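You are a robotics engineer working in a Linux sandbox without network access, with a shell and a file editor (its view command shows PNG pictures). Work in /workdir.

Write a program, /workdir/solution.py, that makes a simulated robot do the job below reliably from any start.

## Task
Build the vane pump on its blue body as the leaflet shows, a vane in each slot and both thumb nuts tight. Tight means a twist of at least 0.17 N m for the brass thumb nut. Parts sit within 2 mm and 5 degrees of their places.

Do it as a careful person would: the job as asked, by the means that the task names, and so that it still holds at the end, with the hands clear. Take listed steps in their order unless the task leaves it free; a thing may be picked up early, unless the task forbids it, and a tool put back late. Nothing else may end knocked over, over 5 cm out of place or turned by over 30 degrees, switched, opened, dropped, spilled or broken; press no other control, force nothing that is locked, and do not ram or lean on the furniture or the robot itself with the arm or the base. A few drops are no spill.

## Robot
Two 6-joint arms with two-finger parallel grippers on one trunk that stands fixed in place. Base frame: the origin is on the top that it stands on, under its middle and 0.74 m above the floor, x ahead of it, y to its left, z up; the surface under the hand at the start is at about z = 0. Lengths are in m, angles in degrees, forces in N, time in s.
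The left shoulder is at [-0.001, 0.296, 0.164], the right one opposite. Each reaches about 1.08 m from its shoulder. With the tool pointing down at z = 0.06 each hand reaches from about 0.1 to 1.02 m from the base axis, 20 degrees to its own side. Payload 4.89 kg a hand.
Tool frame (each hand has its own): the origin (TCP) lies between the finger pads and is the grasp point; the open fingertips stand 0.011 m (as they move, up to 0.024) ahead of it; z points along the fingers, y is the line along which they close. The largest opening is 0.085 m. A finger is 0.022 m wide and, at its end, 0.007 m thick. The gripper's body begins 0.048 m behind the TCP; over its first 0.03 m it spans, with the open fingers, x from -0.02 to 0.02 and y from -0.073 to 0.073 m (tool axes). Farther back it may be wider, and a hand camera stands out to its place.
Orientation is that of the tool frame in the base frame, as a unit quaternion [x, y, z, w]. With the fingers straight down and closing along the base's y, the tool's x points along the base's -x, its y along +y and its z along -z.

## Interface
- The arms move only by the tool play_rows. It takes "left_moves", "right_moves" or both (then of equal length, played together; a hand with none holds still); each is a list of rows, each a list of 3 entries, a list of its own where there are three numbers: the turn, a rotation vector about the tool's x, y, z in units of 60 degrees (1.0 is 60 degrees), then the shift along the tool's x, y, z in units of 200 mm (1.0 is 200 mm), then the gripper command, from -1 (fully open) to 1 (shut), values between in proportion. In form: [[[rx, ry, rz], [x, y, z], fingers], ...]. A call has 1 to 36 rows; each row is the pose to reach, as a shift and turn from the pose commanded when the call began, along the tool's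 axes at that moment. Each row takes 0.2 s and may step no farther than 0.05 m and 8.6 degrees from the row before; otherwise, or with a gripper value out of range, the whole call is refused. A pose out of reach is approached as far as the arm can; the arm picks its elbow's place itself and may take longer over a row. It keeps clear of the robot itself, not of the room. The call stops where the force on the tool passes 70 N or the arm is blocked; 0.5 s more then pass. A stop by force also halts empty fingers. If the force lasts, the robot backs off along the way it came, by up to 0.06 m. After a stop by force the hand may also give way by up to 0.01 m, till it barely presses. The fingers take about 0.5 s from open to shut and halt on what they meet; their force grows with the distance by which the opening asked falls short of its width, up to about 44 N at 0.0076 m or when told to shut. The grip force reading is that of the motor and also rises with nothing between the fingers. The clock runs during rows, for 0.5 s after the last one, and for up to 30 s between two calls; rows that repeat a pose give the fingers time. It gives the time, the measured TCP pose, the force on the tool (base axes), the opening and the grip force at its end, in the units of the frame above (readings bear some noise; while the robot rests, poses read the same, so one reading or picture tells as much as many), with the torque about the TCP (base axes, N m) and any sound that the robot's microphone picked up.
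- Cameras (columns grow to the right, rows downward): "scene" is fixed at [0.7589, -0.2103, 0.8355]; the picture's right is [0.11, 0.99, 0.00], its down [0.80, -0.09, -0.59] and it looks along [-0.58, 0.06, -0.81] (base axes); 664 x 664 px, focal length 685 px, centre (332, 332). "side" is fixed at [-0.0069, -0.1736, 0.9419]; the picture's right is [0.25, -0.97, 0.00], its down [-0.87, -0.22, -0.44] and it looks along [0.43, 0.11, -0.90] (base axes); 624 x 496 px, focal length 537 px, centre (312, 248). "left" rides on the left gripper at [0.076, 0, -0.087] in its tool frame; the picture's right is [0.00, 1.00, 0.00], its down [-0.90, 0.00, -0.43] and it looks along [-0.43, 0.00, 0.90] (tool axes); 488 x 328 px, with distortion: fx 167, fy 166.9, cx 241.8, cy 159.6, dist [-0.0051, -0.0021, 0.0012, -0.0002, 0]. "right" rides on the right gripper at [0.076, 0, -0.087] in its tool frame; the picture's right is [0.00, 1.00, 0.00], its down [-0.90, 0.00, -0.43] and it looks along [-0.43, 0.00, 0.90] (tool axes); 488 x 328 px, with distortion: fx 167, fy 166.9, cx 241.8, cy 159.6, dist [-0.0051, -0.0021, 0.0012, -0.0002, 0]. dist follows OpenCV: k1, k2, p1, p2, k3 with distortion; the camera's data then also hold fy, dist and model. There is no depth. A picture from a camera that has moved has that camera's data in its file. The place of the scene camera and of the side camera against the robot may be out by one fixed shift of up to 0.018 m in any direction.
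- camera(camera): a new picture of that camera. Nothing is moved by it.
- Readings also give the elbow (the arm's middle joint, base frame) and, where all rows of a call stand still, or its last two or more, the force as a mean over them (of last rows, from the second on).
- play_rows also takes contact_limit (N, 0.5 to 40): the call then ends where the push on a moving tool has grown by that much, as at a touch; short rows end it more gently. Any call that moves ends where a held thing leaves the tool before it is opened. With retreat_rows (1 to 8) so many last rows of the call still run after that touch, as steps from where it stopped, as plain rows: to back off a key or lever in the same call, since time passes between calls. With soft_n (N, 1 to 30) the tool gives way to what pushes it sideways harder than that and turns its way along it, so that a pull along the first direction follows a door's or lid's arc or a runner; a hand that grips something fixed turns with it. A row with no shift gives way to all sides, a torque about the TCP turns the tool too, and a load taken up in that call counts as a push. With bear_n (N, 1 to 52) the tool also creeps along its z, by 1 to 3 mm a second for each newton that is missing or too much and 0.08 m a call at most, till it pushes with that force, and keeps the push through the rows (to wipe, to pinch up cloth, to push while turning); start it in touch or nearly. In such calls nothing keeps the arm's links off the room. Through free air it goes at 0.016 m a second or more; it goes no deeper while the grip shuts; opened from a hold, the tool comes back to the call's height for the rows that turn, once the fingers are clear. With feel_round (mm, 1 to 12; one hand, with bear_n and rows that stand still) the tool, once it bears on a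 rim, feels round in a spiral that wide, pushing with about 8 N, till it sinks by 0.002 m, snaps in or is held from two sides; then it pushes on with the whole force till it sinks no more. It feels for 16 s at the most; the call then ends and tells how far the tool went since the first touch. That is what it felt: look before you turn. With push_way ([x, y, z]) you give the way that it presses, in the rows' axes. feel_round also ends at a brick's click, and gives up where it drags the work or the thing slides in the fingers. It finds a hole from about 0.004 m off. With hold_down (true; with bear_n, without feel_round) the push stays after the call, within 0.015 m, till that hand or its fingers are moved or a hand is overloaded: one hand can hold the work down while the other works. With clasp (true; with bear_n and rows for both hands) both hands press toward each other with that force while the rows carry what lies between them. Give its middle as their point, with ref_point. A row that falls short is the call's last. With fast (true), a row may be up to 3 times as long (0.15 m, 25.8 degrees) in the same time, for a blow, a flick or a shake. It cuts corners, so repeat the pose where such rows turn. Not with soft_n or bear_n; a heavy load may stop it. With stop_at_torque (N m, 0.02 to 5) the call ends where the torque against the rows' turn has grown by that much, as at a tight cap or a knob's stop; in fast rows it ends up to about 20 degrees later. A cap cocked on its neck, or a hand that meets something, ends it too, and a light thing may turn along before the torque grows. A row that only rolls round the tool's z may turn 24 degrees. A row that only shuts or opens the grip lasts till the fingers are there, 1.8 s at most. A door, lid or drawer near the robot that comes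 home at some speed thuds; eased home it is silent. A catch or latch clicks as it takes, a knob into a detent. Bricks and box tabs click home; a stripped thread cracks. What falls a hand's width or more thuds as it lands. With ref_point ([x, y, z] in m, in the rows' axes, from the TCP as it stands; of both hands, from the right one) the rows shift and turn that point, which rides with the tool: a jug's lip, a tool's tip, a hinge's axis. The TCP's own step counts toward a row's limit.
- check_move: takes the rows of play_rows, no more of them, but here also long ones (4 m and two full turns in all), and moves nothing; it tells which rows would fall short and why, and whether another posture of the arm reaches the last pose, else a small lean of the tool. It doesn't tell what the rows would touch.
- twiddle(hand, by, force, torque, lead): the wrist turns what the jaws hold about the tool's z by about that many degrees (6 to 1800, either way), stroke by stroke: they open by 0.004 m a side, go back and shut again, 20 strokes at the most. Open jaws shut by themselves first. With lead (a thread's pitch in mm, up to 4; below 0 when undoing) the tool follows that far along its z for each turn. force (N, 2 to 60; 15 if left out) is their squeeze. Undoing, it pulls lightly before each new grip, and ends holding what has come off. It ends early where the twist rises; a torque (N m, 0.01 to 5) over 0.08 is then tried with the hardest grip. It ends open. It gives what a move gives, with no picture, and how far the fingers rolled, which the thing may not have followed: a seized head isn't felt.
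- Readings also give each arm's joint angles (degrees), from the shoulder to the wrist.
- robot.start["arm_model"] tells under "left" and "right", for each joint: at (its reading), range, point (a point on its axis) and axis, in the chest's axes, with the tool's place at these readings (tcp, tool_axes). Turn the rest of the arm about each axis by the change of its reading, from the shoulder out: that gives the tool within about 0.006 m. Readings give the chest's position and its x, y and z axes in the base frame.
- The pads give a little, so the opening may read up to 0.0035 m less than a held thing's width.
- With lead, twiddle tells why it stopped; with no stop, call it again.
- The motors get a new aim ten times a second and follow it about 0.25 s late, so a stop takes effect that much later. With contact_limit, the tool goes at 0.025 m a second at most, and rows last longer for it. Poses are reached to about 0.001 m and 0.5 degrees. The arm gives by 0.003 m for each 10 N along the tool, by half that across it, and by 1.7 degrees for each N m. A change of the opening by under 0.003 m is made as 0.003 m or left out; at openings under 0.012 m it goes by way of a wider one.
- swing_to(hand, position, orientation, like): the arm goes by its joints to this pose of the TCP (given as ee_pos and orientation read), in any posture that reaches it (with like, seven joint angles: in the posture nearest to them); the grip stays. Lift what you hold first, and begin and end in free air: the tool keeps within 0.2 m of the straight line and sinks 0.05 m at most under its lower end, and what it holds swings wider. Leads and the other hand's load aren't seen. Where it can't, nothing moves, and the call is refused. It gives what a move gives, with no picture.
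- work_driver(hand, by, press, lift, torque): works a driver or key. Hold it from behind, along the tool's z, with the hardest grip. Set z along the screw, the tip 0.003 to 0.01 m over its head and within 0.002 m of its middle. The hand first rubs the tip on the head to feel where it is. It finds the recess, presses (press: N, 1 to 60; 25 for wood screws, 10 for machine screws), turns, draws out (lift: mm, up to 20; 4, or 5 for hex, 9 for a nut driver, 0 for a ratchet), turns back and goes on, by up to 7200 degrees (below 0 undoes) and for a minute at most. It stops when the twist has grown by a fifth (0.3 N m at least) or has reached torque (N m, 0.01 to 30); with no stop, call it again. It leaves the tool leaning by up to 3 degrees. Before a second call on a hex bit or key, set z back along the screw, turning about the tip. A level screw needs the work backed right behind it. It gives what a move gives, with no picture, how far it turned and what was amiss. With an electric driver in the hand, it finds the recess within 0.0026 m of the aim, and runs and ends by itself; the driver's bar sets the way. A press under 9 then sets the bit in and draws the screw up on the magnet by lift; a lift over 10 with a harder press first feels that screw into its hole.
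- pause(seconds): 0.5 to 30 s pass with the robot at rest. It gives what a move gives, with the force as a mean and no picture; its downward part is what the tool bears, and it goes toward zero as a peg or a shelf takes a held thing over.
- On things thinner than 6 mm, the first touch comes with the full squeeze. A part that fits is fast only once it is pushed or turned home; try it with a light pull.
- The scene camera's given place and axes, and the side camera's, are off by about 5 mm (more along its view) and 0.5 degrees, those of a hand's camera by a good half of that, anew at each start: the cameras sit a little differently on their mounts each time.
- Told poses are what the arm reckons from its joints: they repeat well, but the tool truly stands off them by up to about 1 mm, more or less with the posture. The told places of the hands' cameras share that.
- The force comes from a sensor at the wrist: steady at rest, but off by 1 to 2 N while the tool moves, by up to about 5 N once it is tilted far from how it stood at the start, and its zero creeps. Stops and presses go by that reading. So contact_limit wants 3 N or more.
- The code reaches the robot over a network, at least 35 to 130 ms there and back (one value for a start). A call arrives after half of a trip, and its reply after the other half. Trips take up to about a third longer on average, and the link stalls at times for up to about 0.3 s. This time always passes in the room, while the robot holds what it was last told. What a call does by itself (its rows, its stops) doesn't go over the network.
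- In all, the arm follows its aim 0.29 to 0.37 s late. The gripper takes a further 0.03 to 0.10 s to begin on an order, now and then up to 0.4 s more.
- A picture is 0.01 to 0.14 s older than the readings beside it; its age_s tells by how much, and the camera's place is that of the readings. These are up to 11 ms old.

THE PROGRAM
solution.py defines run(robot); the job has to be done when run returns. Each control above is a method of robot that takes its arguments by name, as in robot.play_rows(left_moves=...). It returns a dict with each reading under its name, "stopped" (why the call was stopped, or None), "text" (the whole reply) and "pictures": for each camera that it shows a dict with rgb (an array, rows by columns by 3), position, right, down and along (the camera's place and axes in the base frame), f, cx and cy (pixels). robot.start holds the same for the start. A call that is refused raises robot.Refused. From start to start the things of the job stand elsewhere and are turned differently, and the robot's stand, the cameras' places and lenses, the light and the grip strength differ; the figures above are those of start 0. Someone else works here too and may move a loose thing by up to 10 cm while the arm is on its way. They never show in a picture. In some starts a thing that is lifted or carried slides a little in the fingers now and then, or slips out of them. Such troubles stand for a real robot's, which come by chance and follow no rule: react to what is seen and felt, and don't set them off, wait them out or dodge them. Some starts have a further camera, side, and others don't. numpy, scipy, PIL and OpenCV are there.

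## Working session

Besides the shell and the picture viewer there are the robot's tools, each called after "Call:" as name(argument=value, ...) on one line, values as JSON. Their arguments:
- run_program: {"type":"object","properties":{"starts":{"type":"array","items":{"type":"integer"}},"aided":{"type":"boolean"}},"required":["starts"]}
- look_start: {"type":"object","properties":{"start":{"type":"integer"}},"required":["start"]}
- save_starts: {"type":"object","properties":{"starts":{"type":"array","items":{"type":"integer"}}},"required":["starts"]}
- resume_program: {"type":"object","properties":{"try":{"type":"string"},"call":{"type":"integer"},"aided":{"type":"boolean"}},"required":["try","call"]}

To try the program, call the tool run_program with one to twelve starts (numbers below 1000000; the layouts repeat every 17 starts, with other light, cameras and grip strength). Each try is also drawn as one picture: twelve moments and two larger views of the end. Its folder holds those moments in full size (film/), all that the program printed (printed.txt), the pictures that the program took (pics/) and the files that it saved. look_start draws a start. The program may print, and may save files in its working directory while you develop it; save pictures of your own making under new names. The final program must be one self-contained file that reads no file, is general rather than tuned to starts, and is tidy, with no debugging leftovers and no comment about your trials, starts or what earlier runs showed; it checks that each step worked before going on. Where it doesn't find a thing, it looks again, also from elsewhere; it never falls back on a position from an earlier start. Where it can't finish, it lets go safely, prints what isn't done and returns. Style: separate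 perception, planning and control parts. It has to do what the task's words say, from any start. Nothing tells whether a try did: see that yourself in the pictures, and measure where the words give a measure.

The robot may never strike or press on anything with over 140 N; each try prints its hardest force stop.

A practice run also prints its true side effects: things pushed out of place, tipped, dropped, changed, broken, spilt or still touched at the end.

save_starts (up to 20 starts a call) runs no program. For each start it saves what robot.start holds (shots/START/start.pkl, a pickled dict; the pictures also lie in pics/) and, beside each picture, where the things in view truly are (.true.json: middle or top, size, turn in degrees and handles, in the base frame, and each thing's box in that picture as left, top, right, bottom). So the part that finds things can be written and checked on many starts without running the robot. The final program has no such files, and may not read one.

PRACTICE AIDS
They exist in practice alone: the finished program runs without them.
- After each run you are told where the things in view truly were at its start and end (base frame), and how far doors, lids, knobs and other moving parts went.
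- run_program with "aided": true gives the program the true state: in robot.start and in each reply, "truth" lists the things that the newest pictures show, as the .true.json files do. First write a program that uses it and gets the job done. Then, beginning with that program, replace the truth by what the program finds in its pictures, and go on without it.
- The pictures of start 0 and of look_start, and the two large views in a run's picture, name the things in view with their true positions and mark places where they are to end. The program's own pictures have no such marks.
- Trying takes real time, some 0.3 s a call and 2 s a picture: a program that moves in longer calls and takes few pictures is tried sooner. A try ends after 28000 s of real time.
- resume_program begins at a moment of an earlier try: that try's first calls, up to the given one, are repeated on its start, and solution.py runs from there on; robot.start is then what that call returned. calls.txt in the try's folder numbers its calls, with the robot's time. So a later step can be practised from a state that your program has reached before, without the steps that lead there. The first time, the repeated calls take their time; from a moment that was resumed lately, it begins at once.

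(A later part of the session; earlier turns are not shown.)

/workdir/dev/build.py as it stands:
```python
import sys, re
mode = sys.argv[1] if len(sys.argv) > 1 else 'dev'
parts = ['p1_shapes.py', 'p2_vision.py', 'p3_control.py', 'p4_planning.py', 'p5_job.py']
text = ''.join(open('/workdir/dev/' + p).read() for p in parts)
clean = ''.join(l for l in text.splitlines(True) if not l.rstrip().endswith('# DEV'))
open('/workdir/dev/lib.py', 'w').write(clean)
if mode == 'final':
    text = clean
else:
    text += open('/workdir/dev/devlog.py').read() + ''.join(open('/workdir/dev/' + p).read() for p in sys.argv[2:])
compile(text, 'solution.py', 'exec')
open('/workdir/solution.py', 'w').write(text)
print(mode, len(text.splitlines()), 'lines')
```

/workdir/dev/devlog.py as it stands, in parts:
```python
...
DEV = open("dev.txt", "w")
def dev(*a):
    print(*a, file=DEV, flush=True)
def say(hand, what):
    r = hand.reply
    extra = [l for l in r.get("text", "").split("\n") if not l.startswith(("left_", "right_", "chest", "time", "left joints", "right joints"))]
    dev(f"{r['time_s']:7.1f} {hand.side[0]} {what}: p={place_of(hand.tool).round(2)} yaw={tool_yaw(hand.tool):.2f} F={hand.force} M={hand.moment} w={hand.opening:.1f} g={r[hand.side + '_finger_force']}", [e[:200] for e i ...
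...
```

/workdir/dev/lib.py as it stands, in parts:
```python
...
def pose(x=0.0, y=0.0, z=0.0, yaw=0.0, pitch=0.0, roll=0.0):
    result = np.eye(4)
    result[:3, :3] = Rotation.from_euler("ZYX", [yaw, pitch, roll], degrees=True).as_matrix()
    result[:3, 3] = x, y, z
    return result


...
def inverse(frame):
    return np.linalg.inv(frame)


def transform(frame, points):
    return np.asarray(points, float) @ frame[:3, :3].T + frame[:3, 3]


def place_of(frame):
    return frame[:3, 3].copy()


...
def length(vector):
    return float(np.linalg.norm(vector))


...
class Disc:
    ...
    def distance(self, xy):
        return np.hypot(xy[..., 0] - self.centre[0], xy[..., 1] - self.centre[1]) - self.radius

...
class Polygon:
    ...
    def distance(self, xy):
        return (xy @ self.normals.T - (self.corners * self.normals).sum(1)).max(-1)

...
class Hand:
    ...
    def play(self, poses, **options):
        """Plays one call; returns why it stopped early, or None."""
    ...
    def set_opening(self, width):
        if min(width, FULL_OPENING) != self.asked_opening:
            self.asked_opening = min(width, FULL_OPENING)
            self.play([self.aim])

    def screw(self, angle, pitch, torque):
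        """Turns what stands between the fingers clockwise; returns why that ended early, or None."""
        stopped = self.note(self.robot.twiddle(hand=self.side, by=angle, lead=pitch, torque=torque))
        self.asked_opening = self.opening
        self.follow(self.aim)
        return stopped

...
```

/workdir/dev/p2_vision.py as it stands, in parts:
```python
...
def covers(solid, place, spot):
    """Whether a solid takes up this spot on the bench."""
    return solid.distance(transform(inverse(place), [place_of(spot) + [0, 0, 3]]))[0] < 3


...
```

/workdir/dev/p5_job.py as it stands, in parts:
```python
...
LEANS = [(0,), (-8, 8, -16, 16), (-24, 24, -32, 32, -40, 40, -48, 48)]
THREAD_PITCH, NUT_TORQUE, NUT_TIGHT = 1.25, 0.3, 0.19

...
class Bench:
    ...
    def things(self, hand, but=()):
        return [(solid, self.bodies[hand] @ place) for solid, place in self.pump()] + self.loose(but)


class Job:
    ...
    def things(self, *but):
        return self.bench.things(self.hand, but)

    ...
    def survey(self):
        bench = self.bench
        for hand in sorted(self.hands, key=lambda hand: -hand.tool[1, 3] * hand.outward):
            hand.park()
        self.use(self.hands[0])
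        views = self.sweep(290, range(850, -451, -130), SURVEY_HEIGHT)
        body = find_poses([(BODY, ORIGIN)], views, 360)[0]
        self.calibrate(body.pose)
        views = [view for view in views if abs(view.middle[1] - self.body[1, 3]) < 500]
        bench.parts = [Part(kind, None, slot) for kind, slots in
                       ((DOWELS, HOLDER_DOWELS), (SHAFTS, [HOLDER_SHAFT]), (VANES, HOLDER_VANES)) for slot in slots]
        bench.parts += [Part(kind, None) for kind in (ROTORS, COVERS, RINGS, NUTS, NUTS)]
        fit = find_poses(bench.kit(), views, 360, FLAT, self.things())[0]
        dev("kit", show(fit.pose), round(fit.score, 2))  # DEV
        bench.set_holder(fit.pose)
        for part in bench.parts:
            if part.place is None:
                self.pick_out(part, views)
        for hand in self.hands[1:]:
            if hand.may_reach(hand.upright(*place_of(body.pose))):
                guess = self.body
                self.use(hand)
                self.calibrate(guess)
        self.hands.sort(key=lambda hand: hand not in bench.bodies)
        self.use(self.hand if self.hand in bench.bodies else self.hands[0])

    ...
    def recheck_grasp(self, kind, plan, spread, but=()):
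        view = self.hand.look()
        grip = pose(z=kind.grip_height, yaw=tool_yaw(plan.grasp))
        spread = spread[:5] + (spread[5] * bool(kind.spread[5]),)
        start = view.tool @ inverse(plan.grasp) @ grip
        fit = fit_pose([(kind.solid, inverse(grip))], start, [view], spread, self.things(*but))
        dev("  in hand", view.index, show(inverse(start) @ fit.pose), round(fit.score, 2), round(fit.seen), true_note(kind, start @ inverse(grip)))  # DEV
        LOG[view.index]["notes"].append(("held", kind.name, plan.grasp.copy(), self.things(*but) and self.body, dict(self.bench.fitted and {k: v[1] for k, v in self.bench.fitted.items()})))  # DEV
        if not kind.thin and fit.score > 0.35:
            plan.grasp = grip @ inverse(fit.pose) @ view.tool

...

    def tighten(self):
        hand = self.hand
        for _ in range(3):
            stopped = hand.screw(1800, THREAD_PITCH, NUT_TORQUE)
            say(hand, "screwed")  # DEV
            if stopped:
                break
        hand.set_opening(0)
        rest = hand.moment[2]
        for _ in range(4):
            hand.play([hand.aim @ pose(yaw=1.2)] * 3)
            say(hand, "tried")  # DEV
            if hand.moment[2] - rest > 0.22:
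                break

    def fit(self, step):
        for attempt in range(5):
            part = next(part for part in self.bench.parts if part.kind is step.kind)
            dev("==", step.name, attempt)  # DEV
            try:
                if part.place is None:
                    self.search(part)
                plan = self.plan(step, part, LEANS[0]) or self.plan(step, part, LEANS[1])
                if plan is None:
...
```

```bash
cd /workdir/runs; cat > ../dev/v.sh <<'E'
#!/bin/bash
# usage: v.sh run [from-pattern] [to-pattern]
cat /workdir/runs/$1/dev.txt | grep -v "^\[{" | grep -v "  push " | sed 's/: p=.* F=/ F=/; s/array//g; s/ M=\[[^]]*\]//; s/  */ /g; s/\[ /[/g; s/ \]/]/g' | cut -c1-${W:-170} | if [ -n "$2" ]; then sed -n "/$2/,/${3:-zzzz}/p"; else cat; fi
E
chmod +x ../dev/v.sh; ../dev/v.sh 027_start1 "== dowel 1"
```

```text
== dowel 1 0
 plan right grasp [0. 0. 58.47] [150. -0. 0.] turn -30 drop 0
 located 25 [356.33 -162.91 5.] [-96. 0. 0.] 0.64 458 T d=[0.7 0.9 0.] yaw=0 tilt=0
 located 26 [356.24 -162.57 5.] [-95.94 0. 0.] 0.64 448 T d=[0.8 0.6 0.] yaw=-0 tilt=0
 161.3 r shut F=[0. -0.3 0.7] w=8.0 g=29.1 
 in hand 27 [-0.4 -0.01 0.] [0. 0. -0.] 0.4 8 T d=[1.3 0.5 -0.1] yaw=-0 tilt=0
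 in hand 28 [0.46 0.02 0.38] [0. -0.13 0.04] 0.68 14 T d=[0.8 0.5 0.4] yaw=0 tilt=1
 pump seen [-0.29 0.09 0.] [0.04 0. 0.] 0.73 394
 before entry False [-0.18 -0.12 16.45] [-0.1 0.17 -0.03]
 177.8 r inserted False foot [0.09 -0.06 11.85] [-0.1 0.25 0.05] F=[0.1 0.2 0.8] w=8.0 g=29.9 
 193.3 r opened F=[0.2 -0.1 0.1] w=23.6 g=0.0 
 228.0 r pressed, proud -0.54 F=[0.1 0.7 3.5] w=0.0 g=24.4 
 inspected 29 [0.12 -0.14 0.] [0. 0. 0.] 0.47 27 T d=[0. 0.7 0.] yaw=0 tilt=1
== dowel 2 0
 plan right grasp [0. 0. 58.47] [150. -0. 0.] turn -30 drop 0
 located 30 [346.21 -258.22 5.] [-96.11 0. 0.] 0.73 404 T d=[1.8 1.2 0.] yaw=0 tilt=0
 located 31 [346.22 -257.85 5.] [-96.09 0. 0.] 0.73 374 T d=[1.8 0.8 0.] yaw=0 tilt=0
 242.7 r shut F=[0.2 -0.3 0.9] w=8.0 g=29.9 
 in hand 32 [-0.16 0.01 -0.] [0. 0. -0.] 0.61 8 T d=[0.8 0.9 -0.1] yaw=0 tilt=0
 in hand 33 [0.83 -0.02 0.73] [0. 0.49 -0.04] 0.78 14 T d=[1.3 1.4 0.4] yaw=0 tilt=0
 pump seen [0.08 -0.37 0.] [0.13 0. 0.] 0.74 214
 before entry False [-0.14 0.07 16.36] [-0.04 0.08 0.08]
 259.5 r inserted False foot [-0.14 0.07 12.16] [-0.04 0.08 0.08] F=[-0.6 -0.2 0.6] w=8.0 g=28.9 
 274.0 r opened F=[0. 0.4 0.6] w=23.6 g=0.1 
 308.7 r pressed, proud -0.35 F=[-0.1 0.5 1.7] w=0.0 g=20.1 
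 inspected 34 [0.01 0.03 0.] [0. 0. 0.] 0.62 27 T d=[1.2 1.4 0.] yaw=0 tilt=1
== shaft 0
 plan right grasp [0. 0. 100.5] [120. -0. 0.] turn 0 drop 0
 located 35 [351.64 -210.55 5.] [-95.95 0. 0.] 0.72 421 T d=[1.4 1.6 0.] yaw=-0 tilt=0
 319.4 r shut F=[-0.2 0. 0.6] w=12.1 g=29.9 
 in hand 36 [-0.53 -0.03 -0.] [-0.05 0. -0.] 0.47 38 T d=[1.4 1.6 0.2] yaw=-0 tilt=0
 in hand 37 [0.93 0.01 0.54] [-0.12 0.86 -0.05] 0.52 46 T d=[1.4 1.5 -0.2] yaw=0 tilt=0
 pump seen [-0.12 -0.3 0.] [0.01 0. 0.] 0.74 348
 before entry False [-0.25 -0.18 34.11] [-0.13 -0.05 -0.15]
 333.9 r inserted True foot [-0.25 0.27 -0.09] [-0.13 -0.16 -0.12] F=[-0.1 0. 0.7] w=12.1 g=29.7 ["stopped in row 14 (right hand): the force on the tool changed by as muc
 335.0 r opened F=[0. -0.1 0.5] w=28.1 g=0.1 
 349.0 r pressed, proud -0.09 F=[-0.1 0.2 1.] w=0.0 g=24.1 
 inspected 38 [-0.37 -0.1 0.] [-0.06 0. 0.] 0.54 57 T d=[0.9 1.3 0.] yaw=0 tilt=0
== cam ring 0
 plan right grasp [0. 0. 25.15] [145. 0. 0.] turn 0 drop 0
 located 39 [276.93 80.72 0.] [-87.37 0. 0.] 0.81 447 T d=[0.3 1.2 0.] yaw=0 tilt=0
 located 40 [276.81 81.31 0.] [-87.23 0. 0.] 0.76 421 T d=[0.4 0.6 0.] yaw=0 tilt=0
 364.1 r shut F=[0.2 -0.5 1.4] w=80.1 g=29.2 
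 in hand 41 [0.51 0.02 -0.] [0.01 0. -0.] 0.69 357 T d=[0.3 2.1 0.3] yaw=0 tilt=0
 in hand 42 [-0.36 0.06 0.63] [0.04 -0.21 -0.16] 0.7 356 T d=[0.1 0.5 -0.1] yaw=0 tilt=0
 pump seen [0.05 -0.41 0.] [0.05 0. 0.] 0.62 264
 before entry False [-0.1 0.4 47.9] [-0.02 -0.22 0.04]
 377.1 r inserted True foot [-0.1 -0.2 1.] [-0.02 -0.22 0.04] F=[-0.1 -0.2 -4.4] w=80.1 g=29.6 ["stopped in row 19 (right hand): the force on the tool changed by as much 
 378.0 r opened F=[-0.3 -0.5 0.8] w=85.2 g=0.1 
 393.3 r pressed, proud 0.35 F=[-0.4 -0.2 0.9] w=0.0 g=22.3 
 inspected 43 [0.05 0.29 0.] [-0.07 0. 0.] 0.72 372 T d=[1.1 1.3 0.] yaw=0 tilt=0
== rotor 0
 plan right grasp [0. 0. 38.53] [30. -0. 0.] turn 120 drop 10
 located 44 [180.57 238.56 0.] [52.08 0. 0.] 0.86 233 T d=[0.4 1.4 0.] yaw=-0 tilt=0
 located 45 [180.46 238.7 0.] [52.2 0. 0.] 0.81 219 T d=[0.5 1.3 0.] yaw=-0 tilt=0
 409.8 r shut F=[0.5 -1. 0.9] w=53.6 g=29.8 
 in hand 46 [-0.1 0.2 0.] [0. 0. -0.] 0.78 189 T d=[0.8 1.2 0.1] yaw=-0 tilt=0
 in hand 47 [-0.64 -0.02 0.78] [-0.12 -0.46 -0.17] 0.81 189 T d=[0.9 1.2 -0.3] yaw=-0 tilt=1
 pump seen [-0.41 0.37 0.] [0.05 0. 0.] 0.67 415
 before entry False [0.14 0.15 66.35] [-0.02 -0.28 -0.12]
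 423.3 r inserted False foot [-0.52 -0.39 10.15] [-0.02 -0.28 -0.12] F=[-0.3 -0.3 -2.9] w=53.6 g=30.1 
 424.4 r opened F=[-0.5 -0.2 0.6] w=69.2 g=0.1 
 439.9 r pressed, proud 0.23 F=[0.3 0. 0.5] w=0.0 g=21.5 
 inspected 48 [0.4 0.05 0.] [0.55 0. 0.] 0.86 193 T d=[1.9 1.3 0.] yaw=1 tilt=0
== vane 1 0
 plan right grasp [0. 0. 40.41] [180. -0. 0.] turn 0 drop 12
 located 49 [308.81 -157.86 5.] [-96.01 0. 0.] 0.7 392 T d=[1.2 0.9 0.] yaw=0 tilt=0
 located 50 [308.6 -157.82 5.] [-96.01 0. 0.] 0.68 380 T d=[1.4 0.8 0.] yaw=0 tilt=0
 456.3 r shut F=[-0.2 0.2 0.3] w=5.3 g=27.6 
 in hand 51 [-0.01 -0. 0.] [-0. 0. 0.] 1.0 1 T d=[0.9 1.4 0.] yaw=0 tilt=2
 in hand 52 [0.45 -0. 0.36] [0.11 -0.19 -0.] 0.63 8 T d=[0.6 1.5 -0.6] yaw=0 tilt=1
 pump seen [-0.66 0.08 0.] [-0.06 0. 0.] 0.65 463
 before entry False [0.08 0.43 27.53] [-0.29 -0.46 -0.24]
 467.9 r inserted False foot [0.38 0.43 11.93] [-0.29 -0.46 -0.24] F=[0.1 0.1 0.3] w=4.8 g=27.5 
 469.0 r opened F=[-0.3 0.3 0.4] w=16.8 g=0.0 
 483.4 r pressed, proud 0.39 F=[-0.1 0.5 0.6] w=0.0 g=24.4 
 inspected 53 [-0.12 0.17 0.] [-0.11 0. 0.] 0.51 23 T d=[1.9 -1.5 0.] yaw=1 tilt=0
== vane 2 0
 plan right grasp [0. 0. 40.41] [180. -0. 0.] turn 180 drop 12
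 located 54 [303.62 -205.54 5.] [-96.02 0. 0.] 0.76 348 T d=[1.4 1.5 0.] yaw=0 tilt=0
 located 55 [303.5 -204.97 5.] [-96.04 0. 0.] 0.68 290 T d=[1.5 1. 0.] yaw=0 tilt=0
 499.2 r shut F=[-0.2 -0.4 0.4] w=5.3 g=27.0 
 in hand 56 [-0.1 -0. 0.] [-0. 0. -0.] 0.99 1 T d=[1.4 1. 0.2] yaw=0 tilt=2
 in hand 57 [-0. 0. 0.] [0. 0. -0.] 0.0 0 T d=[0.1 0.9 -0.] yaw=0 tilt=2
 pump seen [-0.18 0.42 0.] [0.16 0. 0.] 0.68 717
 before entry False [0.15 -0.61 28.] [-0.12 -0.2 0.48]
 513.6 r inserted False foot [0.57 -0.14 12.1] [-0.12 -0.2 0.48] F=[-0.3 0. 0.3] w=4.8 g=27.8 
 514.7 r opened F=[-0.6 0.1 0.9] w=16.8 g=0.1 
 531.1 r pressed, proud 0.32 F=[-0.8 0. 0.5] w=0.0 g=24.3 
 inspected 58 [0.14 0.12 0.] [-0.06 0. 0.] 0.67 22 T d=[0.4 1.4 0.] yaw=-1 tilt=0
== vane 3 0
 plan right grasp [0. 0. 40.41] [180. -0. 0.] turn 180 drop 12
 located 59 [298.64 -252.81 5.] [-96.01 0. 0.] 0.83 251 T d=[1.4 0.8 0.] yaw=0 tilt=0
 located 60 [298.26 -252.7 5.] [-96.01 0. 0.] 0.75 190 T d=[1.7 0.7 0.] yaw=0 tilt=0
 546.7 r shut F=[-0.2 -0.3 0.3] w=5.3 g=27.3 
 in hand 61 [-0.07 -0. -0.] [-0. 0. 0.] 0.99 1 T d=[1.4 0.6 0.1] yaw=0 tilt=2
 in hand 62 [0. 0. 0.] [0. 0. -0.] 0.0 0 T d=[0.9 1. 0.4] yaw=0 tilt=2
 pump seen [-0.18 0.03 0.] [-0.03 0. 0.] 0.7 711
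 before entry False [-0.18 0.07 27.02] [-0.17 -0.44 0.27]
 559.4 r inserted False foot [-0.54 0.05 12.32] [-0.17 -0.44 0.27] F=[-0.3 0.5 0.1] w=4.8 g=27.5 
 560.5 r opened F=[0.2 0.8 0.] w=16.8 g=0.1 
 575.8 r pressed, proud 0.43 F=[-0.1 0.1 0.7] w=0.0 g=24.4 
 inspected 63 [0.16 0.02 0.] [0.03 0. 0.] 0.52 17 T d=[0.4 1.2 0.] yaw=-1 tilt=0
== vane 4 0
 plan right grasp [0. 0. 40.41] [180. -0. 0.] turn 180 drop 12
 located 64 [270.97 -153.7 5.] [-96.08 0. 0.] 0.72 326 T d=[1. 0.7 0.] yaw=0 tilt=0
 located 65 [270.78 -153.79 5.] [-96. 0. 0.] 0.74 303 T d=[1.2 0.8 0.] yaw=-0 tilt=0
 591.4 r shut F=[-0.6 0.1 0.4] w=4.8 g=27.1 
 in hand 66 [-0. -0. 0.] [-0. 0. -0.] 0.0 0 T d=[1.4 0.6 0.3] yaw=0 tilt=1
 in hand 67 [0. 0. 0.] [-0. 0. 0.] 0.0 0 T d=[0.6 0.9 0.8] yaw=0 tilt=0
 pump seen [-0.08 -0.16 0.] [-0.11 0. 0.] 0.67 787
 before entry False [-0.21 0.19 27.97] [-0.13 -0.07 -0.49]
 603.2 r inserted False foot [-0.01 0.09 11.97] [-0.13 -0.07 -0.49] F=[-0.3 0.3 0.1] w=4.8 g=27.5 
 604.3 r opened F=[-0.3 0.3 0.] w=16.8 g=0.0 
 619.6 r pressed, proud 0.47 F=[-0.2 0.6 0.9] w=0.0 g=23.9 
 inspected 68 [0.13 0.02 0.] [-0.03 0. 0.] 0.6 19 T d=[0.9 1.1 0.] yaw=0 tilt=0
== vane 5 0
 plan right grasp [0. 0. 40.41] [180. -0. 0.] turn 0 drop 12
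 located 69 [265.84 -201.31 5.] [-96.02 0. 0.] 0.75 285 T d=[1.2 1.3 0.] yaw=0 tilt=0
 located 70 [265.89 -201.1 5.] [-95.94 0. 0.] 0.67 246 T d=[1.1 1.1 0.] yaw=-0 tilt=0
 635.1 r shut F=[0.1 -0.1 0.4] w=4.8 g=27.5 
 in hand 71 [0. 0. 0.] [0. 0. -0.] 0.0 0 T d=[1.1 1.4 -0.1] yaw=0 tilt=1
 in hand 72 [-0.73 0.07 -0.29] [-0.7 1.25 0.05] 0.62 11 T d=[0.2 1.2 -0.4] yaw=0 tilt=0
 pump seen [0.2 0.51 0.] [0.02 0. 0.] 0.69 446
 before entry False [-0.74 -0.03 27.28] [-0.12 -0.28 0.48]
 649.4 r inserted False foot [-0.17 0.18 11.88] [-0.12 -0.28 0.48] F=[-0.3 0.1 0.] w=4.8 g=27.1 
 650.5 r opened F=[-0.6 0.3 0.2] w=16.8 g=0.0 
 667.0 r pressed, proud 0.30 F=[-0.8 0.3 0.5] w=0.0 g=24.2 
 inspected 73 [-0.19 0.1 0.] [0.02 0. 0.] 0.7 21 T d=[0.4 1.1 0.] yaw=1 tilt=0
== vane 6 0
 plan right grasp [0. 0. 40.41] [180. -0. 0.] turn 0 drop 12
 located 74 [260.69 -249.35 5.] [-96.05 0. 0.] 0.85 219 T d=[1.3 1.4 0.] yaw=0 tilt=0
 located 75 [260.89 -249.1 5.] [-96.01 0. 0.] 0.78 169 T d=[1.1 1.1 0.] yaw=0 tilt=0
 682.7 r shut F=[0. 0.1 0.4] w=5.3 g=27.4 
 in hand 76 [0.04 0. 0.] [0. 0. 0.] 1.0 1 T d=[1.7 0.9 0.2] yaw=-0 tilt=1
 in hand 77 [0.42 -0.01 0.4] [0.07 -0.14 -0.01] 0.64 7 T d=[0.9 1.1 -0.2] yaw=0 tilt=1
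 pump seen [-0.24 0.35 0.] [0.08 0. 0.] 0.64 509
 before entry False [-0.43 0.31 27.87] [-0.06 -0.38 0.32]
 695.4 r inserted False foot [-0.02 0.42 11.77] [-0.06 -0.38 0.32] F=[-1. -0.1 0.1] w=4.8 g=27.7 
 696.5 r opened F=[-0.9 -0.3 -0.2] w=16.8 g=0.0 
 712.5 r pressed, proud 0.42 F=[-0.4 0.4 0.7] w=0.0 g=24.0 
 inspected 78 [-0.17 -0.05 0.] [0.04 0. 0.] 0.52 20 T d=[0.4 1.3 0.] yaw=0 tilt=0
== cover 0
 plan right grasp [0. 0. 36.93] [120. -0. 0.] turn 0 drop 0
 located 79 [409.36 152.74 0.] [-105.24 0. 0.] 0.83 362 T d=[1. 1. 0.6] yaw=0 tilt=0
 located 80 [409.5 152.8 0.] [-105.18 0. 0.] 0.76 312 T d=[0.8 0.9 0.6] yaw=0 tilt=0
 728.3 r shut F=[-0.9 -0.4 0.2] w=28.1 g=29.9 
 in hand 81 [-0.19 0.05 -0.] [0.01 0. 0.] 0.75 284 T d=[0.6 1.7 0.5] yaw=0 tilt=0
 in hand 82 [-0.13 0.03 -0.04] [0.07 -0.84 -0.02] 0.74 284 T d=[0.8 1.2 -0.4] yaw=0 tilt=1
 pump seen [-0.13 0.24 0.] [0.05 0. 0.] 0.7 249
 before entry False [0.05 0.18 40.04] [-0.23 0.12 0.35]
 740.4 r inserted True foot [-0.35 0.18 0.84] [-0.23 0.12 0.35] F=[0. -0.2 -0.4] w=28.1 g=29.8 ["stopped in row 16 (right hand): the force on the tool changed by as much 
 741.5 r opened F=[-0.4 -0.1 -0.1] w=47.3 g=0.1 
 756.8 r pressed, proud 0.59 F=[-0.4 -0.6 0.4] w=0.0 g=24.3 
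 inspected 83 [-0.17 0.47 0.] [-0.07 0. 0.] 0.74 281 T d=[1.1 1.3 0.6] yaw=0 tilt=0
== thumb nut 1 0
 plan left grasp [0. 0. 33.28] [-60. -0. 0.] turn 90 drop 0
 located 84 [242.65 -321.82 0.] [0. 0. 0.] 0.87 51 T d=[0.3 -0.2 0.6] yaw=0 tilt=0
 located 85 [242.83 -322.38 0.] [0. 0. 0.] 0.87 48 T d=[0.2 0.4 0.6] yaw=0 tilt=0
 796.7 l shut F=[-1.4 -0.3 0.4] w=21.6 g=30.3 
 in hand 86 [0.05 -0. -0.] [0. 0. -0.] 0.9 34 T d=[-0.3 0.3 0.3] yaw=-0 tilt=0
 in hand 87 [-0.36 -0.02 0.42] [-0. -0.4 0.03] 0.72 37 T d=[-0.2 0.6 0.7] yaw=-0 tilt=0
 pump seen [0.17 0.21 0.] [-0.02 0. 0.] 0.68 480
 before entry False [0.34 -0.17 12.97] [-0.04 -0.04 -0.44]
 807.4 l inserted True foot [0.04 -0.57 8.07] [-0.04 -0.04 -0.44] F=[-1.2 0.4 0.8] w=21.6 g=30.0 ["stopped in row 4 (left hand): the force on the tool changed by as much 
 869.0 l screwed F=[-0.7 0.3 0.2] w=32.5 g=0.1 ['fingers rolled: 1040.0', 'strokes: 7']
 936.5 l screwed F=[-1. 0.5 0.4] w=33.2 g=0.1 ['fingers rolled: 1080.0', 'strokes: 7']
 959.4 l screwed F=[-1.2 1. 0.1] w=32.5 g=0.0 ['fingers rolled: 60.0', 'strokes: 2', 'stopped: the twist at the wrist rose to the torque asked for']
 961.8 l tried F=[-1.8 0.3 0.3] w=21.3 g=30.0 
 963.1 l tried F=[-1.5 0.3 -0.3] w=21.3 g=30.1 
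 964.4 l tried F=[-1.4 0.5 0.8] w=21.3 g=29.9 
 965.7 l tried F=[-0.7 0.9 0.4] w=21.6 g=29.2 
 966.8 l opened F=[-1.1 0.6 0.4] w=37.2 g=0.0 
 980.8 l pressed, proud 0.30 F=[-0.9 0.9 1.3] w=0.0 g=21.8 
 inspected 88 [0.15 -0.04 0.] [0. 0. 0.] 0.73 55 T d=[0.3 -0.8 0.6] yaw=-0 tilt=0
== thumb nut 2 0
 plan left grasp [0. 0. 33.28] [-60. -0. 0.] turn 90 drop 0
 located 89 [242.96 -322.07 0.] [0. 0. 0.] 0.09 54 T d=[63. 234.1 75.6] yaw=0 tilt=0
 987.5 l TROUBLE the thumb nut isn't at its place F=[-1.3 1. 0.7] w=37.2 g=0.1 
 987.5 l opened F=[-1.3 1. 0.7] w=37.2 g=0.1 
found thumb nut [(([466., -131.]), 0.85), (([343., -435.]), 0.43), (([432., -325.]), 0.43)]
== thumb nut 2 1
 plan left grasp [0. 0. 33.28] [0. -0. 0.] turn 30 drop 0
 located 92 [464.34 -132.14 0.] [0. 0. 0.] 0.88 55 T d=[-0.3 -0.9 0.6] yaw=0 tilt=0
 located 93 [464.64 -131.9 0.] [0. 0. 0.] 0.92 54 T d=[-0.6 -1.1 0.6] yaw=0 tilt=0
 1005.5 l shut F=[-0.9 1.1 0.8] w=21.9 g=29.7 
 in hand 94 [0.45 0.01 -0.] [-0. 0. -0.] 0.93 36 T d=[-0.5 -1. 0.6] yaw=0 tilt=0
 in hand 95 [-0.03 0.02 -0.08] [0. -0.05 0.02] 0.79 36 T d=[-0.2 -0.3 0.5] yaw=-0 tilt=0
 pump seen [0.55 0.32 0.] [0.23 0. 0.] 0.66 329
 before entry False [0.09 -0.22 12.77] [0.22 -0.32 -0.22]
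 1016.4 l inserted True foot [0.5 -0.11 7.57] [0.22 -0.32 -0.22] F=[-0.8 1.5 1.1] w=21.9 g=29.9 ["stopped in row 4 (left hand): the force on the tool changed by as much a
 1077.9 l screwed F=[-0.9 1.5 -0.1] w=33.7 g=0.0 ['fingers rolled: 1040.0', 'strokes: 7']
 1137.8 l screwed F=[-0.8 0.9 -0.2] w=33.2 g=0.1 ['fingers rolled: 900.0', 'strokes: 6']
 1203.5 l screwed F=[-0.3 0.6 -0.1] w=32.5 g=0.0 ['fingers rolled: 443.0', 'strokes: 8']
 1205.9 l tried F=[-0.5 1.3 1.7] w=21.3 g=30.1 
 1207.2 l tried F=[-0.5 0.9 1.4] w=21.3 g=29.6 
 1208.5 l tried F=[0.1 0.4 0.4] w=21.3 g=29.4 
 1209.8 l tried F=[-0.3 0.6 0.4] w=20.7 g=29.8 
 1210.9 l opened F=[-0.8 0.9 0.3] w=37.2 g=0.0 
 1227.0 l pressed, proud 0.17 F=[-0.5 0.8 0.9] w=0.0 g=22.9 
 inspected 96 [0.19 0.07 0.] [0. 0. 0.] 0.89 55 T d=[-0.4 -0.5 0.6] yaw=-0 tilt=0
```

```bash
cd /workdir/runs; grep -E "screwed|tried" 027_start1/dev.txt 027_start2/dev.txt | sed 's/.*dev.txt://; s/  */ /g' | cut -c1-220; cat 027_start1/printed.txt | head -20; ../dev/v.sh 027_start2 "== dowel 1" | grep -E "==|TROUBLE|proud|inserted|found|borne|felt" | cut -c1-130
```

```text
 869.0 l screwed: p=[305.74 -87.25 111.5 ] yaw=159.13 F=[-0.7 0.3 0.2] M=[-0.04 -0.1 0. ] w=32.5 g=0.1 ['fingers rolled: 1040.0', 'strokes: 7']
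 936.5 l screwed: p=[305.54 -86.95 106.7 ] yaw=159.13 F=[-1. 0.5 0.4] M=[-0.09 -0.12 -0.02] w=33.2 g=0.1 ['fingers rolled: 1080.0', 'strokes: 7']
 959.4 l screwed: p=[305.74 -87.25 106.4 ] yaw=-44.56 F=[-1.2 1. 0.1] M=[-0.14 -0.17 -0.03] w=32.5 g=0.0 ['fingers rolled: 60.0', 'strokes: 2', 'stopped: the twist at the wrist rose to the torque asked for']
 961.8 l tried: p=[305.74 -87.35 106.4 ] yaw=-45.03 F=[-1.8 0.3 0.3] M=[-0.13 -0.32 0.13] w=21.3 g=30.0 
 963.1 l tried: p=[305.74 -87.35 106.4 ] yaw=-46.16 F=[-1.5 0.3 -0.3] M=[-0.15 -0.21 0.2 ] w=21.3 g=30.1 
 964.4 l tried: p=[305.74 -87.35 106.4 ] yaw=-47.65 F=[-1.4 0.5 0.8] M=[-0.11 0.04 0.24] w=21.3 g=29.9 
 965.7 l tried: p=[305.74 -87.35 106.4 ] yaw=-48.93 F=[-0.7 0.9 0.4] M=[-0.18 -0.03 0.25] w=21.6 g=29.2 
 1077.9 l screwed: p=[274.35 -1.56 112.27] yaw=159.83 F=[-0.9 1.5 -0.1] M=[-0.24 -0.12 0. ] w=33.7 g=0.0 ['fingers rolled: 1040.0', 'strokes: 7']
 1137.8 l screwed: p=[273.85 -1.96 109.37] yaw=159.60 F=[-0.8 0.9 -0.2] M=[-0.14 -0.08 -0.02] w=33.2 g=0.1 ['fingers rolled: 900.0', 'strokes: 6']
 1203.5 l screwed: p=[274.75 -1.66 107.17] yaw=-121.33 F=[-0.3 0.6 -0.1] M=[-0.09 -0.01 -0.04] w=32.5 g=0.0 ['fingers rolled: 443.0', 'strokes: 8']
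 1205.9 l tried: p=[274.65 -1.56 107.27] yaw=-122.51 F=[-0.5 1.3 1.7] M=[-0.03 0.14 -0.14] w=21.3 g=30.1 
 1207.2 l tried: p=[274.75 -1.56 107.27] yaw=-123.38 F=[-0.5 0.9 1.4] M=[-0.02 0.06 -0.06] w=21.3 g=29.6 
 1208.5 l tried: p=[274.65 -1.56 107.27] yaw=-124.31 F=[0.1 0.4 0.4] M=[-0.16 -0.14 0.06] w=21.3 g=29.4 
 1209.8 l tried: p=[274.85 -1.46 107.27] yaw=-125.59 F=[-0.3 0.6 0.4] M=[-0.04 -0.1 0.12] w=20.7 g=29.8 
 881.8 r screwed: p=[304.52 111.85 112.83] yaw=-99.66 F=[0.9 0.5 0.3] M=[-0.05 0.13 0. ] w=31.9 g=0.1 ['fingers rolled: 1060.0', 'strokes: 7']
 940.7 r screwed: p=[305.62 111.75 109.33] yaw=-99.66 F=[1. 0.6 0.4] M=[-0.06 0.15 -0.02] w=31.9 g=0.1 ['fingers rolled: 900.0', 'strokes: 6']
 973.0 r screwed: p=[304.62 112.05 108.13] yaw=51.33 F=[1.3 0.1 0.3] M=[0. 0.19 0. ] w=32.4 g=0.1 ['fingers rolled: 201.0', 'strokes: 4', 'stopped: the twist at the wrist rose to the torque asked for']
 975.5 r tried: p=[304.62 112.05 108.23] yaw=50.82 F=[ 1.2 -0.6 1.6] M=[0.01 0.28 0.29] w=21.1 g=31.7 
 976.9 r tried: p=[304.62 111.95 108.23] yaw=49.69 F=[ 1. -0.8 0.9] M=[0.09 0.27 0.25] w=21.1 g=32.3 
 978.2 r tried: p=[304.62 111.95 108.23] yaw=48.31 F=[1.5 0.2 0.3] M=[0.1 0.23 0.26] w=21.6 g=31.9 
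 979.6 r tried: p=[304.62 111.95 108.23] yaw=47.18 F=[ 1.2 -0.8 1.4] M=[0.01 0.28 0.22] w=21.6 g=31.7 
Traceback (most recent call last):
  File "solution.py", line 1340, in run
    save_log()  # DEV
    ~~~~~~~~^^
  File "solution.py", line 1388, in save_log
    pickle.dump(LOG, open("log.pkl", "wb"))
    ~~~~~~~~~~~^^^^^^^^^^^^^^^^^^^^^^^^^^^^
_pickle.PicklingError: Can't pickle <class '<run_path>.Step'>: import of module '<run_path>' failed
== dowel 1 0
 184.4 r inserted False foot [-0.16 0.11 11.91] [0.15 -0.26 0.02] F=[-0.2 -0.1 0.8] w=7.9 g=31.6 
 239.0 r pressed, proud 0.28 F=[-0.9 -0.4 2.] w=0.0 g=26.1 
== dowel 2 0
 271.8 r inserted False foot [-0.23 0.05 11.74] [-0.14 -0.05 -0.1] F=[0.1 -0.3 0.7] w=7.9 g=32.2 
 325.3 r pressed, proud 0.31 F=[1.2 0.1 1.7] w=0.0 g=25.5 
== shaft 0
 351.2 r inserted False foot [-0.33 0.15 -0.13] [-0.26 0.15 0.15] F=[-0.6 -0.5 4.4] w=12.0 g=31.6 
 365.6 r pressed, proud 0.60 F=[0.1 -0.2 0.9] w=0.0 g=25.3 
== cam ring 0
 398.7 r inserted True foot [0.18 0.27 -0.12] [-0.25 -0.14 -0.08] F=[0.5 0.3 -4.5] w=80.0 g=31.1 ["stopped in row 19 (right hand):
 417.8 r pressed, proud 0.98 F=[0.6 0.3 0.8] w=0.0 g=25.3 
== rotor 0
 448.2 r inserted False foot [0.04 -0.29 10.07] [-0.05 0.04 0.34] F=[0.1 0.3 -2.8] w=53.6 g=31.7 
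 465.4 r pressed, proud 0.85 F=[0.2 0.3 1.4] w=0.0 g=23.8 
== vane 1 0
 493.3 r inserted False foot [-0.17 0.07 12.21] [-0.39 -0.16 0.33] F=[0.7 0.3 0.9] w=4.8 g=29.2 
 510.8 r pressed, proud 0.98 F=[0.9 0.7 1.2] w=0.0 g=25.6 
== vane 2 0
 541.0 r inserted False foot [-0.22 -0.58 11.82] [-0.25 0.14 0.08] F=[0.8 0.8 0.9] w=4.8 g=29.7 
 559.7 r pressed, proud 0.35 F=[0.9 1. 1.] w=0.0 g=25.9 
== vane 3 0
 588.8 r inserted False foot [-0.57 0.14 12.42] [-0.19 -0. 0.14] F=[0.9 0.7 0.3] w=4.8 g=29.4 
 606.0 r pressed, proud 0.87 F=[1.1 0.6 1.1] w=0.0 g=26.2 
== vane 4 0
 634.1 r inserted False foot [0.1 0.71 11.84] [-0.31 -0. 0.32] F=[0.9 0.1 0.3] w=4.8 g=29.1 
 651.2 r pressed, proud 0.98 F=[1.2 0.8 0.4] w=0.0 g=25.8 
== vane 5 0
 681.6 r inserted False foot [0.21 0.35 11.94] [-0.25 -0.08 -0.14] F=[1. 0.7 0.4] w=4.8 g=29.3 
 700.3 r pressed, proud 0.89 F=[1.2 0.9 0.6] w=0.0 g=25.8 
== vane 6 0
 729.5 r inserted False foot [-0.09 0.36 12.25] [-0.33 0.3 -0.08] F=[1.1 0.6 0.4] w=4.8 g=29.2 
 746.1 r pressed, proud 1.16 F=[1. 0.8 0.4] w=0.0 g=26.4 
== cover 0
 775.2 r inserted False foot [-0.39 -0.13 0.41] [-0. 0.22 0.24] F=[0.6 -0.4 4.4] w=28.1 g=32.4 
 791.9 r pressed, proud 1.02 F=[1. 0.1 0.9] w=0.0 g=23.3 
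== thumb nut 1 0
 820.2 r inserted True foot [-0.31 0.32 7.19] [-0.28 -0.18 -0.03] F=[1. 0.3 0.8] w=21.1 g=32.4 ["stopped in row 5 (right hand): th
 994.3 r pressed, proud 1.03 F=[1.2 0. 0.7] w=0.0 g=26.1 
== thumb nut 2 0
 1001.3 r TROUBLE the thumb nut isn't at its place F=[1.1 -0.4 0.4] w=37.2 g=0.0 
found thumb nut [(([258., 9.]), 0.26), (([266., 86.]), np.float64(0.0)), (([209., 115.]), np.float64(0.0))]
found thumb nut [(([564., 92.]), 0.6), (([256., 11.]), 0.31), (([573., 321.]), 0.25)]
```

View /workdir/runs/027_start1/film.png

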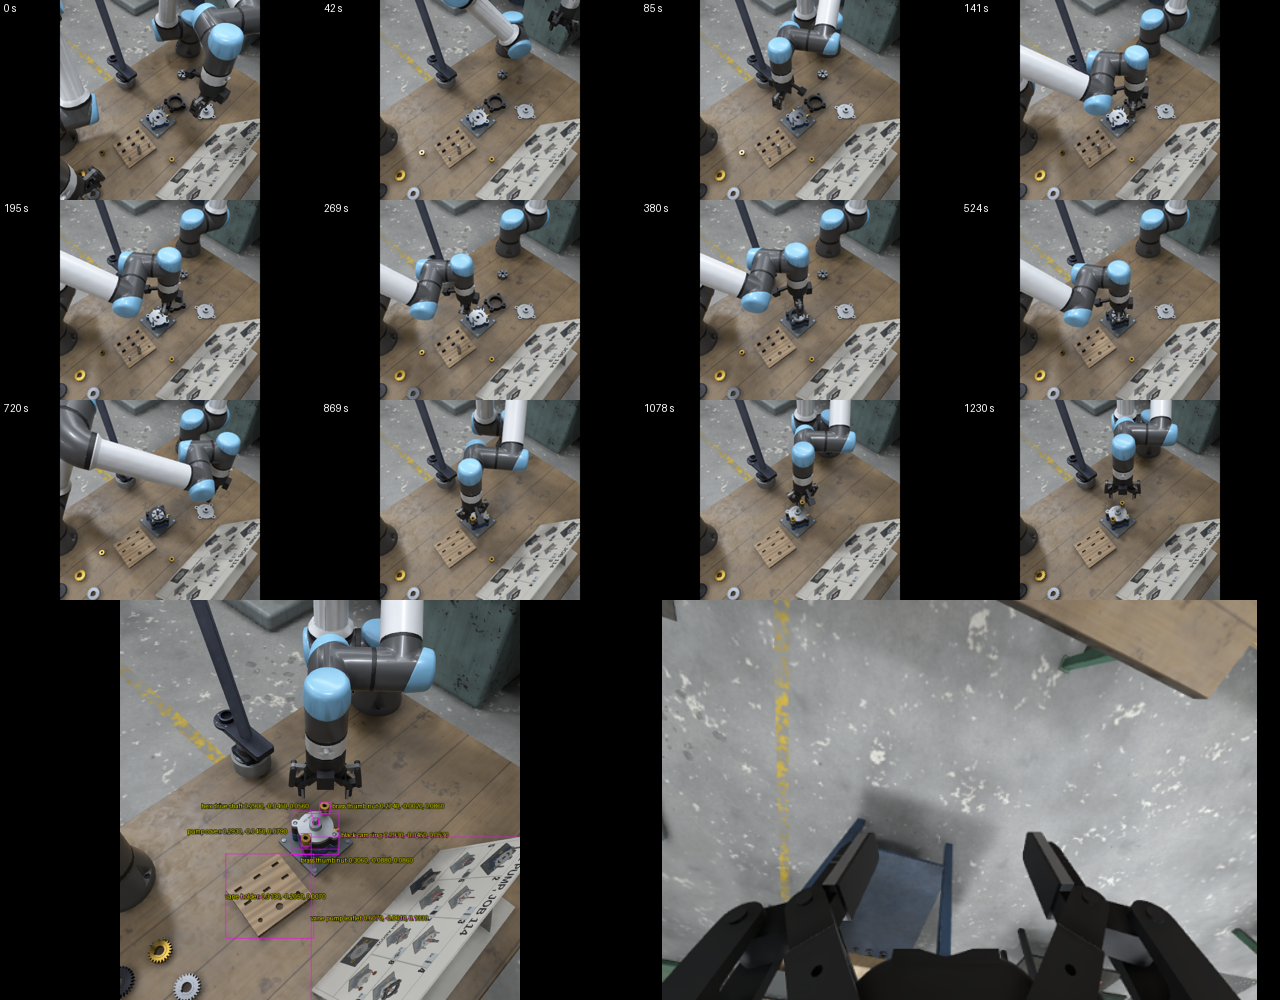

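```bash
cd /workdir/dev; python - <<'E'
s=open('p2_vision.py').read()
s=s.replace('''    return solid.distance(transform(inverse(place), [place_of(spot) + [0, 0, 3]]))[0] < 3
''','''    local = transform(inverse(place), [place_of(spot) + [0, 0, 3]])
    return min(solid.distance(local)[0], length(local[0, :2]) - 5) < 3
''')
open('p2_vision.py','w').write(s)
s=open('p5_job.py').read()
s=s.replace("dict(self.bench.fitted and {k: v[1] for k, v in self.bench.fitted.items()})","{k.name: v[1] for k, v in self.bench.fitted.items()}").replace("self.things(*but) and self.body","self.body")
old=s[s.index("    def tighten(self):"):s.index("    def fit(self, step):")]
new='''    def tighten(self):
        hand = self.hand
        for _ in range(3):
            stopped = hand.screw(1800, THREAD_PITCH, NUT_TORQUE)
            say(hand, "screwed")  # DEV
            if stopped:
                break
        hand.play([hand.aim] * 4)
        rest = hand.moment[2]
        hand.set_opening(0)
        for _ in range(12):
            hand.play([hand.aim @ pose(yaw=1.5)] * 5)
            say(hand, f"tried {hand.moment[2] - rest:.2f}")  # DEV
            if hand.moment[2] - rest > 0.215:
                break

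'''
s=s.replace(old,new)
s=s.replace("NUT_TIGHT = 1.25, 0.3, 0.19","NUT_TIGHT = 1.25, 0.25, 0.19")
open('p5_job.py','w').write(s)
E
python build.py
```

```text
dev 1398 lines
```

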